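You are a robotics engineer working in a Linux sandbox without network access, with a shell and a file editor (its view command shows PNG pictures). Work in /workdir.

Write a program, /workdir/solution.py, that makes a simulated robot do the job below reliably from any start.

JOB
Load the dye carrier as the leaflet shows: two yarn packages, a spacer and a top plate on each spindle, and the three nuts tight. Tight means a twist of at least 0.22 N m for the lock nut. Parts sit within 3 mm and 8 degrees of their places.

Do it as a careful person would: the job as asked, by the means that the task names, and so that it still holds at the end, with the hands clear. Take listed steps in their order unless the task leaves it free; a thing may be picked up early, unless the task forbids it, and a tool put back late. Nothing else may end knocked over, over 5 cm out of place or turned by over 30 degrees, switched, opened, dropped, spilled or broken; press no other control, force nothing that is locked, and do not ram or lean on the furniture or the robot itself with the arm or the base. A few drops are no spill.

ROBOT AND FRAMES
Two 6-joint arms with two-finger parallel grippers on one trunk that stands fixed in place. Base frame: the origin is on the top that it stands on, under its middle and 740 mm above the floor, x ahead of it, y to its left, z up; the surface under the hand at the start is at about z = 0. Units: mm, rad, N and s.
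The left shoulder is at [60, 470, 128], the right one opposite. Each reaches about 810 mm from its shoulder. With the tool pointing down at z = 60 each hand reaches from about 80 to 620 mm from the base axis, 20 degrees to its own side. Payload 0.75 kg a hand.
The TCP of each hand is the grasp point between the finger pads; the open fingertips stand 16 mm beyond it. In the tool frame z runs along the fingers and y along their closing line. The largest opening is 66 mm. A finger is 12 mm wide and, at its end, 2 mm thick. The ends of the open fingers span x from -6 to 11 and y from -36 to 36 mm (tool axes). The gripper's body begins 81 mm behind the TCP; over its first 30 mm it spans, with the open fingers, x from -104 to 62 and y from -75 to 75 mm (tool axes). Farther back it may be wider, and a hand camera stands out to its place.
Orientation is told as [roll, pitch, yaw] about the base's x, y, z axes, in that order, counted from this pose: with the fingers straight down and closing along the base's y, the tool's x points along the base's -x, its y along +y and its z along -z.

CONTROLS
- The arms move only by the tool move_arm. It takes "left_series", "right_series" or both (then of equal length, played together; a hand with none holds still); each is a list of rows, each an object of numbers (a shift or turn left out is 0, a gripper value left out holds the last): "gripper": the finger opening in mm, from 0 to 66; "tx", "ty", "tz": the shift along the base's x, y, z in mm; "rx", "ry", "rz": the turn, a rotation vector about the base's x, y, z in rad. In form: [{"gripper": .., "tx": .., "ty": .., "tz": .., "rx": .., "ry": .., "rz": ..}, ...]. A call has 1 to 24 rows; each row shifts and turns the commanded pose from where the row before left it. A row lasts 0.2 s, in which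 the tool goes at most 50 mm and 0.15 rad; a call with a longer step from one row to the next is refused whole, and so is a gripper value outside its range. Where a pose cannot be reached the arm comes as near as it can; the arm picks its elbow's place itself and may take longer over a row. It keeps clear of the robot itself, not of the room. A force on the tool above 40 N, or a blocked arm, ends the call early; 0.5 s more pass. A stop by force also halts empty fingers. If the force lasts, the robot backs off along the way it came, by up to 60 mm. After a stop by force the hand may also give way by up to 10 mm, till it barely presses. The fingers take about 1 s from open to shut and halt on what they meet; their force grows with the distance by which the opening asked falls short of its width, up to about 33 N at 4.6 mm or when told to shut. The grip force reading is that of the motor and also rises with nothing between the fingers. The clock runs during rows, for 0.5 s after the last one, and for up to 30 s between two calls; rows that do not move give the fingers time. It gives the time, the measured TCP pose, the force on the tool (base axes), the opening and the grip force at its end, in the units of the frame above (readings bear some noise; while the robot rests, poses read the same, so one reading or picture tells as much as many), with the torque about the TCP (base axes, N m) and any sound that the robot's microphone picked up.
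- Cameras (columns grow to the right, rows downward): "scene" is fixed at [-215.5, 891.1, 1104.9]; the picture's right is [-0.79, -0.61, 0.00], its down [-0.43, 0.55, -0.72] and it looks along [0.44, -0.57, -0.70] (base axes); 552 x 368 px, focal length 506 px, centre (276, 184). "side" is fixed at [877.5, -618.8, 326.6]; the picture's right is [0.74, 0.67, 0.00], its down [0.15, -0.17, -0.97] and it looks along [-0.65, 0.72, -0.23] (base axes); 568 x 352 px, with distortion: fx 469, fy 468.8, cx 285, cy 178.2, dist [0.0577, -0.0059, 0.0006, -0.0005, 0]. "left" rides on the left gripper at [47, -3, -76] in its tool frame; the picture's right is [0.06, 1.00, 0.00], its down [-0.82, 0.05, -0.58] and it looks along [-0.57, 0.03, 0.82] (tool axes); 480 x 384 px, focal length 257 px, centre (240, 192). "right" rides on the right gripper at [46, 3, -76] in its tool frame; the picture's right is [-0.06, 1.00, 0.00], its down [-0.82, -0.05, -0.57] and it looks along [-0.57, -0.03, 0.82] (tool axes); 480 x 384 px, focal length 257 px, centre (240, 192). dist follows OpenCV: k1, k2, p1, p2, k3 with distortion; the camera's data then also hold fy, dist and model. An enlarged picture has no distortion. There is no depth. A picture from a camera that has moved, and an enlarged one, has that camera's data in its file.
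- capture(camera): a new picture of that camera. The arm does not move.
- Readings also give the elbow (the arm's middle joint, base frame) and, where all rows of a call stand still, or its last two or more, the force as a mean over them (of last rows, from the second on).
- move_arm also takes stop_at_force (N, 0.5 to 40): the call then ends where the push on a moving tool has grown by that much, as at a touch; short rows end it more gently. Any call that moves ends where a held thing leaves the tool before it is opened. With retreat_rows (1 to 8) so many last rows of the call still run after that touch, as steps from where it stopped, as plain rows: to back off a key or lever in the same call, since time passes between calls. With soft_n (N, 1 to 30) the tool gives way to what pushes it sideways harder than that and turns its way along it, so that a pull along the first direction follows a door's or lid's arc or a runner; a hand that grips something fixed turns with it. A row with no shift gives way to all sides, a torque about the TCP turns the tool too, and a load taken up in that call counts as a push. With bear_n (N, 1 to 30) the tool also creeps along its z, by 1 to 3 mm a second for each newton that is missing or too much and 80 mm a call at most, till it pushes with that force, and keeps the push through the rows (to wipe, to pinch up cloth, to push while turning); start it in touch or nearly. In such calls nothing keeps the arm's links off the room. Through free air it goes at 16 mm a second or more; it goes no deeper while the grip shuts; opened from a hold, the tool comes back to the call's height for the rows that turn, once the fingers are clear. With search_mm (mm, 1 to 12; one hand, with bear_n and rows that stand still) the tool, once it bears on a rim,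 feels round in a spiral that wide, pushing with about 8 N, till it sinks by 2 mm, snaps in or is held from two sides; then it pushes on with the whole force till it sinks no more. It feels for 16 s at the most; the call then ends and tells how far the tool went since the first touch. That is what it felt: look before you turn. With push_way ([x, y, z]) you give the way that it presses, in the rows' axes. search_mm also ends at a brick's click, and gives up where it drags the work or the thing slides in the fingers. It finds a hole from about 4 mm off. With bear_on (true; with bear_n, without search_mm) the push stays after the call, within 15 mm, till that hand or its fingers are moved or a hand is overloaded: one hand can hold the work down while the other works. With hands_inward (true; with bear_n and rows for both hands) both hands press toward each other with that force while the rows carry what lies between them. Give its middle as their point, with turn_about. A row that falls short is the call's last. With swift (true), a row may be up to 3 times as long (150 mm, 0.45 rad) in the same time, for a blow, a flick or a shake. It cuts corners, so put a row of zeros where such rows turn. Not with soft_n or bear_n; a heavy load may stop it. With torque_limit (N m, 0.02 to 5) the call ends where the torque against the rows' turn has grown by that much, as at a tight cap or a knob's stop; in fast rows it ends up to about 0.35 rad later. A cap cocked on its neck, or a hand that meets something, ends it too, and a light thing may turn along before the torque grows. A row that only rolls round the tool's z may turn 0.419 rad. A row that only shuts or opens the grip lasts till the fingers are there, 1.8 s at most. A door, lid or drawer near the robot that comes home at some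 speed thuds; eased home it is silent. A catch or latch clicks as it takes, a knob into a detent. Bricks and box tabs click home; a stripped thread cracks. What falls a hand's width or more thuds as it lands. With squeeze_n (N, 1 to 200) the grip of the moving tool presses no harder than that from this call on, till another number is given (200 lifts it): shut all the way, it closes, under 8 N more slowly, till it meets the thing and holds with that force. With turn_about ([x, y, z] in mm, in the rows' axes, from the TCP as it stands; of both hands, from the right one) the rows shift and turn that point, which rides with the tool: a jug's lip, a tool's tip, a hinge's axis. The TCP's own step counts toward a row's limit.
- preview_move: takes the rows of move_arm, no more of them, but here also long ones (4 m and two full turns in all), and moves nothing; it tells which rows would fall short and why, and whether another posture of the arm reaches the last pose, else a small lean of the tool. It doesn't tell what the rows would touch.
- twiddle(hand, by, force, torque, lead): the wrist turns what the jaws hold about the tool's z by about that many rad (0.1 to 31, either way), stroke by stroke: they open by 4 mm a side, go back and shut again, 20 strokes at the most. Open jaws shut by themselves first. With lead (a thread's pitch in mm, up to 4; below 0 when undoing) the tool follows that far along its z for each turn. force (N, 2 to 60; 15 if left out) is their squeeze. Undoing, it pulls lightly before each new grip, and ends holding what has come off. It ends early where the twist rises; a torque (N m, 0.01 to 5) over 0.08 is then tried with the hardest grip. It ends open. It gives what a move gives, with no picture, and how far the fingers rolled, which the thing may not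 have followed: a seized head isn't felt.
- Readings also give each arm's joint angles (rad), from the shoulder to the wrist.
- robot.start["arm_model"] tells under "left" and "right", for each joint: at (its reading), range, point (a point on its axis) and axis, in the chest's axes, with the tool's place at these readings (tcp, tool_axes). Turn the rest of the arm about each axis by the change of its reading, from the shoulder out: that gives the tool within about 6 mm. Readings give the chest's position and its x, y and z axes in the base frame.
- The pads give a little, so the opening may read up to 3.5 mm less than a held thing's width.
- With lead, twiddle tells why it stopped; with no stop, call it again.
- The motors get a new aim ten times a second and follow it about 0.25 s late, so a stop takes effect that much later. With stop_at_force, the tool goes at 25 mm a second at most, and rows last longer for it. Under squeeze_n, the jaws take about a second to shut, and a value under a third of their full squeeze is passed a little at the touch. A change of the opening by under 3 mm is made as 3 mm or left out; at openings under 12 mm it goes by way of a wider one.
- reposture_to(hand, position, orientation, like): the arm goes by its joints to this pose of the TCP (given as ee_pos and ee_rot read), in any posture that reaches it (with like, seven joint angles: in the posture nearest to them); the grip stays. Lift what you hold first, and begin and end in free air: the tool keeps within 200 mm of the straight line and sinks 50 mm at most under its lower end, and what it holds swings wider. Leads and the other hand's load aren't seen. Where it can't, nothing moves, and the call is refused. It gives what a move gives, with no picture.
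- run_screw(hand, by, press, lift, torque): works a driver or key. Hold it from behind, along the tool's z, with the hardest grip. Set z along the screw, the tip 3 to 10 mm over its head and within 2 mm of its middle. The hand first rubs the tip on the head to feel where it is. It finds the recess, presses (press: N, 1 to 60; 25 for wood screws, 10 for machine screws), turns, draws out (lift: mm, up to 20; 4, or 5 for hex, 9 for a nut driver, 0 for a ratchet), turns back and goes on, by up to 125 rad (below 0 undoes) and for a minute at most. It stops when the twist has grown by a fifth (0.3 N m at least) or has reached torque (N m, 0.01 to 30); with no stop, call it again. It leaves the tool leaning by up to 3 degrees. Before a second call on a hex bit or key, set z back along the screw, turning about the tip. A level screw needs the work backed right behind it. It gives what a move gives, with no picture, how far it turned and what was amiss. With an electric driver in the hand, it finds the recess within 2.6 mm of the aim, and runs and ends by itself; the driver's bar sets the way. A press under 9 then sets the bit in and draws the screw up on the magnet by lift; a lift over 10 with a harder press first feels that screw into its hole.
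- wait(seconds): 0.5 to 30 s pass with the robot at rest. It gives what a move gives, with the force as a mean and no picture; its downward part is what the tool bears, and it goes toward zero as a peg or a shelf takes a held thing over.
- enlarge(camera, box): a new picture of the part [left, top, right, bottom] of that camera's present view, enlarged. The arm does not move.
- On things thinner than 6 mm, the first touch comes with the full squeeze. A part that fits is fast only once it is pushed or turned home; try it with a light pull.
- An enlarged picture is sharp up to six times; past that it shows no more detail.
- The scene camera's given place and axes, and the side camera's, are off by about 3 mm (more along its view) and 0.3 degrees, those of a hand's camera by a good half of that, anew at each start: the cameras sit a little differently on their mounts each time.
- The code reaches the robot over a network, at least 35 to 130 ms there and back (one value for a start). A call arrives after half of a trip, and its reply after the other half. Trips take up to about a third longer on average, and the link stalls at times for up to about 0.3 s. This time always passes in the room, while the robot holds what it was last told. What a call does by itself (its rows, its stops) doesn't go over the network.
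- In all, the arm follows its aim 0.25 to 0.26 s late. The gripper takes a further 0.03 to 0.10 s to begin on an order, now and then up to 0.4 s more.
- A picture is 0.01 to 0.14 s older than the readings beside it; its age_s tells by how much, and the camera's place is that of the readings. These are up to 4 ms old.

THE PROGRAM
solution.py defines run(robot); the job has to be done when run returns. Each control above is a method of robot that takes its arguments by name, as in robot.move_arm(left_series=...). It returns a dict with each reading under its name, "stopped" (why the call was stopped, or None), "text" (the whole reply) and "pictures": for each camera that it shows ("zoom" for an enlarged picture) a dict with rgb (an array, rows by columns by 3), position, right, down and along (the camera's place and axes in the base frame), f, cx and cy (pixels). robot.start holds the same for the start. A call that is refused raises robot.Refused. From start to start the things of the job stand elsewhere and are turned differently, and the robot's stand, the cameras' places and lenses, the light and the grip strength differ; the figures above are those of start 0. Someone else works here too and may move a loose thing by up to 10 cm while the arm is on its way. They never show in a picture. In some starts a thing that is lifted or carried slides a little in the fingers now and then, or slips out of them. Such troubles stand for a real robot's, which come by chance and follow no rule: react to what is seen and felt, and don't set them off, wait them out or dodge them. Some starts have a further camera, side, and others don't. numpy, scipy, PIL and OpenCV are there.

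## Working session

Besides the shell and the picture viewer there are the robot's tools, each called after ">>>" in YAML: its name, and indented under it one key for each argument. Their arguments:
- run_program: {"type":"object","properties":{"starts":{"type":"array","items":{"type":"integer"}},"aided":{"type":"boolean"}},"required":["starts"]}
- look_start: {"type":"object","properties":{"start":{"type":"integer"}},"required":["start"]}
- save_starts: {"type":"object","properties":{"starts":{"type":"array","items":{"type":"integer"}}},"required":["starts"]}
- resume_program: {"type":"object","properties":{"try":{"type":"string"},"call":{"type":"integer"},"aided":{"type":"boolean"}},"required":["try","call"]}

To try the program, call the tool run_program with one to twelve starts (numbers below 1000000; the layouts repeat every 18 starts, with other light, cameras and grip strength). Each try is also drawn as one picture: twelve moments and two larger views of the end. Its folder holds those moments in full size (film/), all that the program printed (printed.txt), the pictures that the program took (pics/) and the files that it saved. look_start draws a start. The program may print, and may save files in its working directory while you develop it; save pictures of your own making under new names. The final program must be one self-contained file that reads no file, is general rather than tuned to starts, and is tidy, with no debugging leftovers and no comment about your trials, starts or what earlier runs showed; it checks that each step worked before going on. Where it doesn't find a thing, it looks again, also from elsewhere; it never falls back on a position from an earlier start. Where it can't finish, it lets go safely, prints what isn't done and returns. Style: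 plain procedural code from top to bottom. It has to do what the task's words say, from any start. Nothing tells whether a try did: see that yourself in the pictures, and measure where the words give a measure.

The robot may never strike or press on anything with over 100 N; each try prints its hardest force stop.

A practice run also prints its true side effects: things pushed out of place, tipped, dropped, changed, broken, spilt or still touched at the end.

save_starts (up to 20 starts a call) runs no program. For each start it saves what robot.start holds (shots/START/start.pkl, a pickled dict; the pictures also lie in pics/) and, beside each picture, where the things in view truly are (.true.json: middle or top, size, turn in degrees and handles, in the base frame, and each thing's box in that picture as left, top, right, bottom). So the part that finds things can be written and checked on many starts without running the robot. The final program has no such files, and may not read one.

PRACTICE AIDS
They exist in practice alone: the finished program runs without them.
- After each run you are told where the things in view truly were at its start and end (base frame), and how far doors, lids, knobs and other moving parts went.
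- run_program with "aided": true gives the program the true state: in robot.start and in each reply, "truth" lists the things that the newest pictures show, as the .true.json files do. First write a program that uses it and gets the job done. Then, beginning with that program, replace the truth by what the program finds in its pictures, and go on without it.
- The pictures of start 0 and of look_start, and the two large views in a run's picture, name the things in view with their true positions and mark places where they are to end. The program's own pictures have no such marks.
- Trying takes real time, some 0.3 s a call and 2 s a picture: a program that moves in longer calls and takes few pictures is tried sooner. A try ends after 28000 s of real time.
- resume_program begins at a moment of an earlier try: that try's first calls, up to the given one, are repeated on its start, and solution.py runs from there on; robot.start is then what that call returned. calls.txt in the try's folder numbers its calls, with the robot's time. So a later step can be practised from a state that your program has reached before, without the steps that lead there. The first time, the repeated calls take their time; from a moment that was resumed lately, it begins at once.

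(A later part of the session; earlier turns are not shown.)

```bash
cd /workdir; sed -n 82,108p src/p3_vision.py; cat src/p4_measure.py src/p5_job.py
```

```text
def part_shape(kind, x=0, y=0, z=0):
    bore, chamfer = BORE[kind], CHAMFER[kind]
    tubes = [(x, y, bore, radius, z - low, z - high) for radius, high, low in PROFILE[kind]]
    return tubes, [(x, y, z, bore + chamfer), (x, y, z - chamfer, bore), (x, y, z + chamfer - HEIGHT[kind], bore)]


def spindle_offsets(yaw):
    return circle(np.zeros(3), UP, SPINDLE_CIRCLE, 3) @ about_z(yaw).T


def joined(shapes):
    return [tube for shape in shapes for tube in shape[0]], [ring for shape in shapes for ring in shape[1]]


def spindle_shape(stack, x=0, y=0):
    bare = ([(x, y, -1, 14, 28, 31), (x, y, -1, 6, 31, 157), (x, y, -1, 5, 157, SPINDLE_TIP - 1)],
            [(x, y, 24, 26), (x, y, SPINDLE_TIP, 4)])
    return joined([bare] + [part_shape(kind, x, y, top) for kind, top in stack.items()])


def carrier_shape():
    return joined([RIM] + [spindle_shape(stack, x, y) for (x, y, _), stack in zip(spindle_offsets(0), WORLD['stacks'])])


def unhidden(points, eye, tubes):
    """Which points can be seen from the eye past all the tubes."""


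# ---------------------------------------------------------------- keeping track of things

def look(robot, hand, box=None):
    """A picture from the hand's camera, or an enlarged part of one, once the arm has stopped swaying."""
    take_readings(robot.wait(seconds=0.5))
    if box is None:
        return make_view(hand, robot.capture(camera=hand)['pictures'][hand])
    return make_view(hand, robot.enlarge(camera=hand, box=box)['pictures']['zoom'])


def shows(view, point):
    return sample(view['free'], project(view, point[None])).min() == 1


def set_carrier(middle, yaw):
    WORLD['carrier'] = (middle, yaw)
    WORLD['spindles'] = (middle + spindle_offsets(yaw))[:, :2]
    WORLD['carrier_seen'] = True


def fit_near(views, part, shifts):
    return max((fit_part(views, part['kind'], part['top'], part['axis'], shift, shift, 0.03 + 0.025 * shift)
                for shift in shifts), key=lambda fit: fit['quality'])


def fit_loose_part(views, part, shifts):
    """A part is taken to stand flat unless a lean fits the pictures clearly better."""
    leaning = fit_near(views, part, shifts)
    flat = fit_part(views, part['kind'], leaning['top'], UP, 1.5, 2, 0.003)
    note('   flat', flat['quality'], leaning['quality'], leaning['axis'])
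    return leaning if leaning['quality'] > flat['quality'] + (0.06 if part['kind'] == 'nut' else 0.02) else flat


def map_loose_parts(views, seen):
    """Keep the best attested parts of each kind, as many as the carrier still lacks."""
    found = []
    for group in clusters(sum(seen, [])):
        top = np.median([sighted_place(sighting) for sighting in group], axis=0)
        if norm((top - WORLD['carrier'][0])[:2]) > CARRIER_RADIUS:
            showing = [view for view in views if shows(view, top)] or [group[0][0]]
            part = fit_loose_part(showing, {'kind': group[0][1], 'top': top, 'axis': UP}, (3,))
            found.append((part['quality'] * min(len(group), 3), part))
            note('  seen', part['kind'], len(group), part['top'], part['axis'], part['quality'])
    ranked = [part for _, part in sorted(found, key=lambda entry: -entry[0]) if part['quality'] > 0.3]
    WORLD['loose'] = [part for kind in ORDER
                      for part in [part for part in ranked if part['kind'] == kind][:missing(kind)]]


def map_table(views):
    """Note where the cloth lies, where the trays' rims run and which spots of the table are bare."""
    cell, corner = 4, np.array([40, -660])
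    grid = np.stack(np.broadcast_arrays(np.arange(corner[0], 620.0, cell)[:, None],
                                        np.arange(corner[1], 660, cell), 8), axis=-1)
    looks = cloth = tray = 0
    for view in views:
        red, green, blue = view['rgb'].transpose(2, 0, 1)
        pixels = project(view, grid)
        looks += sample(view['free'], pixels)
        cloth += sample(view['free'] * ((green > 1.4 * red + 5) & (green > 0.85 * blue)), pixels)
        tray += sample(view['free'] * (blue > 1.3 * np.maximum(red, green)), pixels)
    cloth, tray = cloth > 0.6 * looks + 0.1, np.uint8(tray > 0.4 * looks + 0.1)
    rims = []
    for contour in cv2.findContours(tray, cv2.RETR_EXTERNAL, cv2.CHAIN_APPROX_SIMPLE)[0]:
        if cv2.contourArea(contour) * cell ** 2 > 150 ** 2:
            box = corner + cell * cv2.boxPoints(cv2.minAreaRect(contour))[:, ::-1]
            rims += [(x, y, 3, 12) for a, b in zip(box, np.roll(box, 1, axis=0)) for x, y in np.linspace(a, b, 60)]
    bare = cv2.erode(np.uint8((looks > 0.9) & ~cloth & (tray == 0)), np.ones((25, 25))) > 0
    WORLD['rims'] = np.reshape(rims, (-1, 4))
    WORLD['clutter'] = [(x, y, 15, 60) for x, y, _ in grid[::4, ::4][cloth[::4, ::4]]]
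    WORLD['bare'] = grid[::4, ::4][bare[::4, ::4]][:, :2]


def confirmed(view, part, least_quality):
    """Do the edges and the colour of the part's top agree with the picture?"""
    image, _, outer = colour_rings(view, part['kind'])[0]
    pixels = project(view, circle(part['top'], part['axis'], min(outer - 1, 17), 36))
    free = sample(view['free'], pixels)
    note('  fit', part['kind'], part['top'], part['axis'], part['quality'], (sample(image, pixels) * free).sum() / max(free.sum(), 8))
    return part['quality'] > least_quality and (sample(image, pixels) * free).sum() > 0.5 * max(free.sum(), 8)


def held_part(hand):
    """The part in the hand, placed in the base frame."""
    tcp, axes = tool_pose(hand)
    held = ARM[hand]['held']
    return {'kind': held['kind'], 'top': tcp + axes @ held['top'], 'axis': axes @ held['axis']}


def held_bottom(hand):
    part = held_part(hand)
    return part['top'] - HEIGHT[part['kind']] * part['axis']


def measure_held(view, shifts=(1.5, 5)):
    """Find how the part sits in the fingers now. False if it isn't seen there."""
    hand, (tcp, axes) = view['hand'], view['tool']
    fit = fit_near([view], held_part(hand), shifts)
    if not confirmed(view, fit, 0.28):
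        return False
    ARM[hand]['held'].update(top=axes.T @ (fit['top'] - tcp), axis=axes.T @ fit['axis'])
    return True


def only(view, free):
    return dict(view, free=free, edges=edge_fields(view['rgb'], free))


def past_held_part(view):
    """The view with the held part blanked out."""
    part = held_part(view['hand'])
    rims = np.vstack([circle(part['top'] - depth * part['axis'], part['axis'], radius + 1, 24)
                      for radius, *depths in PROFILE[part['kind']] for depth in depths])
    hull = cv2.convexHull(project(view, rims).astype(np.int32))
    return only(view, cv2.fillConvexPoly(view['free'].copy(), hull, 0))


def track_carrier(view):
    """Correct the carrier's place from a picture. False if it isn't seen near where it was."""
    middle, yaw, quality = fit_carrier([view], *WORLD['carrier'], shift=3)
    note('  carrier', middle - WORLD['carrier'][0], np.degrees(yaw - WORLD['carrier'][1]), quality)
    jump = np.linalg.norm((middle + spindle_offsets(yaw))[:, :2] - WORLD['spindles'], axis=1).max()
    found = quality > np.interp(jump, (3, 12), (0.26, 0.38))
    if found:
        set_carrier(middle, yaw)
    return found


def tip_through_bore(view, index):
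    """Where the spindle's tip is seen through the bore of the held part, or None."""
    part = held_part(view['hand'])
    window = view['free'].copy()
    for depth in (1, HEIGHT[part['kind']] - 1):
        rim = circle(part['top'] - depth * part['axis'], part['axis'], BORE[part['kind']] - 0.3, 40)
        window *= cv2.fillConvexPoly(np.zeros_like(window), np.round(project(view, rim)).astype(np.int32), 1)
    through = [only(view, window)]
    below = [part_shape(kind, z=top - SPINDLE_TIP) for kind, top in WORLD['stacks'][index].items()][-1:]
    expected = np.r_[WORLD['spindles'][index], SPINDLE_TIP]
    tip = fit_shape(through, joined([TIP] + below), expected, np.eye(3), [2, 2, 2, 0.005, 0.005, 0], 400)[0]
    rings = ([], [(0, 0, 0, 4), (0, 0, -1, 5)])
    _, _, quality, share = fit_shape(through, rings, tip, np.eye(3), [0.2, 0.2, 1, 0, 0, 0], 80)
    note('  tip', tip - expected, quality, share)
    return tip if quality > 0.3 and share > 0.25 else None


def height_on_spindle(views, kind, index):
    """How high the top of such a part stands on the spindle, or None if none is seen there."""
    fits = [fit_part(views, kind, np.r_[WORLD['spindles'][index], height], UP, 0.7, 3, 0.02, 120)
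            for height in np.arange(SEATED_TOP[kind], SPINDLE_TIP + HEIGHT[kind], 8)]
    fit = max(fits, key=lambda fit: fit['quality'])
    return fit['top'][2] if any(confirmed(view, fit, 0.25) for view in views) else None


# ---------------------------------------------------------------- looking round
# Poses for either hand: x, distance to its own side, z, heading toward the middle and tilt in degrees.

SURVEY = [(210, 320, 260, 0, -15), (290, 270, 290, -60, -35), (360, 390, 290, -60, -35),
          (310, 90, 320, -75, -25), (160, 150, 320, -90, -35), (310, 290, 260, -135, -35)]
PARKED = (250, 470, 260, 0, 0)


def posture(hand, pose, shift=(0, 0)):
    x, y, z, heading, tilt = pose
    side = np.sign(ARM[hand]['shoulder'][1])
    axes = about_z(-side * np.radians(heading)) @ about_y(np.pi - np.radians(tilt))
    return inverse(hand, np.array([x + shift[0], side * (y + shift[1]), z], float), axes)


def park(robot, hand):
    goal = posture(hand, PARKED)
    return np.abs(true_joints(hand) - goal).max() < 0.15 or travel(robot, hand, goal)


def survey(robot):
    """Pictures of the table from each empty hand; every new survey is taken from other places."""
    shift = [(0, 0), (35, 25), (25, -30), (-10, 45)][WORLD['surveys'] % 4]
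    WORLD['surveys'] += 1
    views = []
    for hand, other in (HANDS[::-1], HANDS):
        if not ARM[hand]['held'] and park(robot, other):
            if ARM[hand]['opening'] < 62:
                set_fingers(robot, hand, 66)
            for pose in SURVEY:
                if travel(robot, hand, posture(hand, pose, shift)):
                    views.append(look(robot, hand))
    return views


def first_survey(robot):
    for _ in range(4):
        views = [look(robot, hand) for hand in HANDS] + survey(robot)
        seen = [sight_parts(view) for view in views]
        carrier = calibrate(views, seen)
        if carrier:
            set_carrier(*carrier)
            map_loose_parts(views, seen)
            map_table(views)
            note('cal', *[(np.degrees(arm['offsets']), arm['mount'][:3], arm['backlash']) for arm in ARM.values()])
            note('carrier', carrier, len(WORLD['clutter']), len(WORLD['bare']))
            return True
    return False


def survey_again(robot):
    """Find the carrier anew, and the loose parts too if both hands are free to look. Gives the pictures."""
    views = survey(robot)
    if views:
        middle, yaw, quality = find_carrier(views, WORLD['carrier'][1])
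        note('again', middle, yaw, quality)
        if quality > 0.3:
            set_carrier(middle, yaw)
        if len({view['hand'] for view in views}) == 2:
            map_loose_parts(views, [sight_parts(view) for view in views])
    return views


# ---------------------------------------------------------------- moving a part

def holds(hand):
    held = ARM[hand]['held']
    return bool(held) and abs(ARM[hand]['opening'] - GRIP_WIDTH[held['kind']]) < 3


def let_go(robot, hand, kind, height):
    """Open the fingers and take the hand straight up to that height."""
    set_fingers(robot, hand, max(OPENING[kind], min(ARM[hand]['opening'] + 10, 66)))
    ARM[hand]['held'] = None
    tcp = tool_pose(hand)[0]
    glide(robot, hand, np.r_[tcp[:2], max(height, tcp[2] + 15)])


def pick_up(robot, hand, part, grip, heading):
    """Take a loose part. Gives 'done', 'again' to try from another side, or 'gone' if it isn't there."""
    kind = part['kind']
    part.setdefault('shunned', []).append(heading)
    if not travel(robot, hand, inverse(hand, *pose_over_part(grip, part, heading, *BESIDE_PART))):
        return 'again'
    if ARM[hand]['opening'] < 62:
        set_fingers(robot, hand, 66)
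    views = []
    for shifts, height, opening in (((2, 5), 27, None), ((1.5,), 0, OPENING[kind])):
        views.append(look(robot, hand))
        fit = fit_loose_part(views, part, shifts)
        if not confirmed(views[-1], fit, 0.3):
            glide(robot, hand, *pose_over_part(grip, part, heading, LIFT))
            return 'gone'
        part.update(fit)
        tcp, axes = pose_over_part(grip, part, heading, height)
        if posture_cost(hand, inverse(hand, tcp, axes)) == np.inf:
            return 'again'
        glide(robot, hand, tcp, axes, step=30 if height else 9, opening=opening)
    note('  at', tool_pose(hand)[0] - tcp)
    for _ in range(2):
        if 2.6 < norm(tool_pose(hand)[0] - tcp) < 9:
            glide(robot, hand, tcp + 18 * UP, axes)
            glide(robot, hand, tcp, axes, step=9)
            note('  at', tool_pose(hand)[0] - tcp)
    if norm(tool_pose(hand)[0] - tcp) < 3.5:
        set_fingers(robot, hand, 0)
        ARM[hand]['held'] = dict(grip)
        note('  width', ARM[hand]['opening'])
    if not holds(hand):
        let_go(robot, hand, kind, tcp[2] + LIFT)
        return 'again'
    WORLD['loose'] = [other for other in WORLD['loose'] if other is not part]
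    glide(robot, hand, tcp + LIFT * UP, axes, step=20)
    if holds(hand) and measure_held(look(robot, hand)):
        return 'done'
    if holds(hand):
        glide(robot, hand, tcp, axes, step=12, free=False)
    let_go(robot, hand, kind, tcp[2] + LIFT)
    return 'gone'


def put_down(robot, hand):
    """Stand the held part on a bare spot of the table and let go."""
    grip, shoulder, cylinders = ARM[hand]['held'], ARM[hand]['shoulder'][:2], obstacles()
    kind, fingers = grip['kind'], finger_points(66)
    spots = sorted(WORLD['bare'], key=lambda spot: norm(spot - (250, 0.5 * shoulder[1])))
    for spot in [spot for spot in spots if gap(np.r_[spot, 0][None], cylinders) > 55]:
        for swerve in (0.3, -0.3, 0.8, -0.8):
            heading = np.arctan2(*(spot - shoulder)[::-1]) + swerve
            tcp, axes = pose_holding(grip, np.r_[spot, HEIGHT[kind] + 1], heading)
            way = [inverse(hand, tcp + height * UP, axes) for height in (0, LIFT)]
            if all(posture_cost(hand, q) < 10 and clearance(hand, q, cylinders, fingers) > 3 for q in way):
                if travel(robot, hand, way[1]):
                    glide(robot, hand, tcp, axes, step=12, free=False)
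                    let_go(robot, hand, kind, tcp[2] + LIFT)
                    WORLD['loose'].append({'kind': kind, 'top': np.r_[spot, HEIGHT[kind]], 'axis': UP})
                    return True
    return False


def line_up(robot, hand, index, heading):
    """From beside the spindle, bring the held part's bore over its tip. False if either isn't seen."""
    view, sides = look(robot, hand), None
    if not (holds(hand) and measure_held(view)):
        return False
    track_carrier(past_held_part(view))
    u, v = np.clip(project(view, held_part(hand)['top']), (90, 72), (390, 312)).astype(int).tolist()
    for attempt in range(6):
        sides = creep(robot, hand, *pose_over_spindle(ARM[hand]['held'], index, heading, HOVER), sides)
        view = look(robot, hand, [u - 90, v - 72, u + 90, v + 72])
        if not (holds(hand) and (measure_held(view, (1,)) or measure_held(view))):
            return False
        tip = tip_through_bore(view, index)
        if tip is not None:
            middle, yaw = WORLD['carrier']
            set_carrier(middle + np.r_[tip[:2] - WORLD['spindles'][index], 0], yaw)
        if attempt and not WORLD['carrier_seen']:
            break
        part = held_part(hand)
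        miss = norm(held_bottom(hand)[:2] - WORLD['spindles'][index])
        skew = norm(part['axis'][:2]) * HEIGHT[part['kind']]
        note('  miss', held_bottom(hand) - np.r_[WORLD['spindles'][index], SPINDLE_TIP], np.degrees(norm(part['axis'][:2])))
        if miss < 0.8 + 0.15 * attempt and skew < 1 + 0.2 * attempt:
            break
    return WORLD['carrier_seen']


def thread_on(robot, hand, index):
    """Lower the held part over the spindle's tip, and draw back if it lands on the tip instead."""
    (tcp, axes), bottom = tool_pose(hand), held_bottom(hand)
    aim = np.r_[WORLD['spindles'][index], SPINDLE_TIP - (10 if ARM[hand]['held']['kind'] == 'nut' else 12)]
    glide(robot, hand, np.r_[tcp[:2], tcp[2] + aim[2] - bottom[2]], axes, step=5, free=False)
    note('  entry', held_bottom(hand) - aim, ARM[hand]['force'])
    if holds(hand) and measure_held(look(robot, hand)) and held_bottom(hand)[2] < SPINDLE_TIP - 5:
        note('  entry', held_bottom(hand) - aim)
        return True
    glide(robot, hand, tcp + 5 * UP, axes)
    return False


def lower_and_release(robot, hand, height):
    part = held_part(hand)
    tcp, axes = tool_pose(hand)
    way_down = part['top'][2] - height - 1
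    if way_down > 2:
        glide(robot, hand, tcp - way_down * UP, axes, step=9, free=False)
        note('  low', tool_pose(hand)[0] - tcp + way_down * UP, ARM[hand]['force'], ARM[hand]['opening'])
    let_go(robot, hand, part['kind'], SPINDLE_TIP + 35)


def check_seated(robot, hand, kind, index):
    """Look down the spindle: is the part in its place? This also keeps track of the carrier."""
    view = look(robot, hand)
    WORLD['stacks'][index][kind] = SEATED_TOP[kind]
    track_carrier(view)
    seat = np.r_[WORLD['spindles'][index], SEATED_TOP[kind]]
    fit = fit_near([view], {'kind': kind, 'top': seat, 'axis': UP}, (1.5, 4))
    if confirmed(view, fit, 0.25) and abs(fit['top'][2] - seat[2]) < 6:
        return True
    del WORLD['stacks'][index][kind]
    views = survey_again(robot)
    height = height_on_spindle(views, kind, index)
    note('  on spindle', height)
    if height is None:
        return False
    WORLD['stacks'][index][kind] = SEATED_TOP[kind]
    return True


def place(robot, hand, index):
    """Put the held part on a spindle. False if it is lost, has to be gripped anew or isn't seated."""
    kind, shunned = ARM[hand]['held']['kind'], []
    WORLD['carrier_seen'] = False
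    for _ in range(5):
        cost, heading, height = plan_release(hand, ARM[hand]['held'], index, shunned)
        note(' release', cost, heading, height)
        if cost == np.inf or not holds(hand):
            break
        beside = pose_over_spindle(ARM[hand]['held'], index, heading, *BESIDE_SPINDLE)
        if not travel(robot, hand, inverse(hand, *beside)):
            shunned.append(heading)
        elif line_up(robot, hand, index, heading):
            if thread_on(robot, hand, index):
                lower_and_release(robot, hand, height)
                return check_seated(robot, hand, kind, index)
        elif holds(hand):
            survey_again(robot)
            park(robot, HANDS[hand == 'left'])
    if not (holds(hand) and put_down(robot, hand)):
        set_fingers(robot, hand, 66)
        ARM[hand]['held'] = None
    return False


def load_part(robot, kind, index):
    for _ in range(7):
        cost, hand, part, grip, heading = plan_transfer(kind, index)
        note('LOAD', kind, index, cost, hand, part and part['top'], grip and np.degrees(np.arcsin(grip['axis'][0])), heading)
        outcome = 'gone'
        if hand and park(robot, HANDS[hand == 'left']):
            outcome = pick_up(robot, hand, part, grip, heading)
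        note(' pick', outcome)
        if outcome == 'done' and place(robot, hand, index):
            return True
        if outcome != 'again':
            survey_again(robot)
    return False
```

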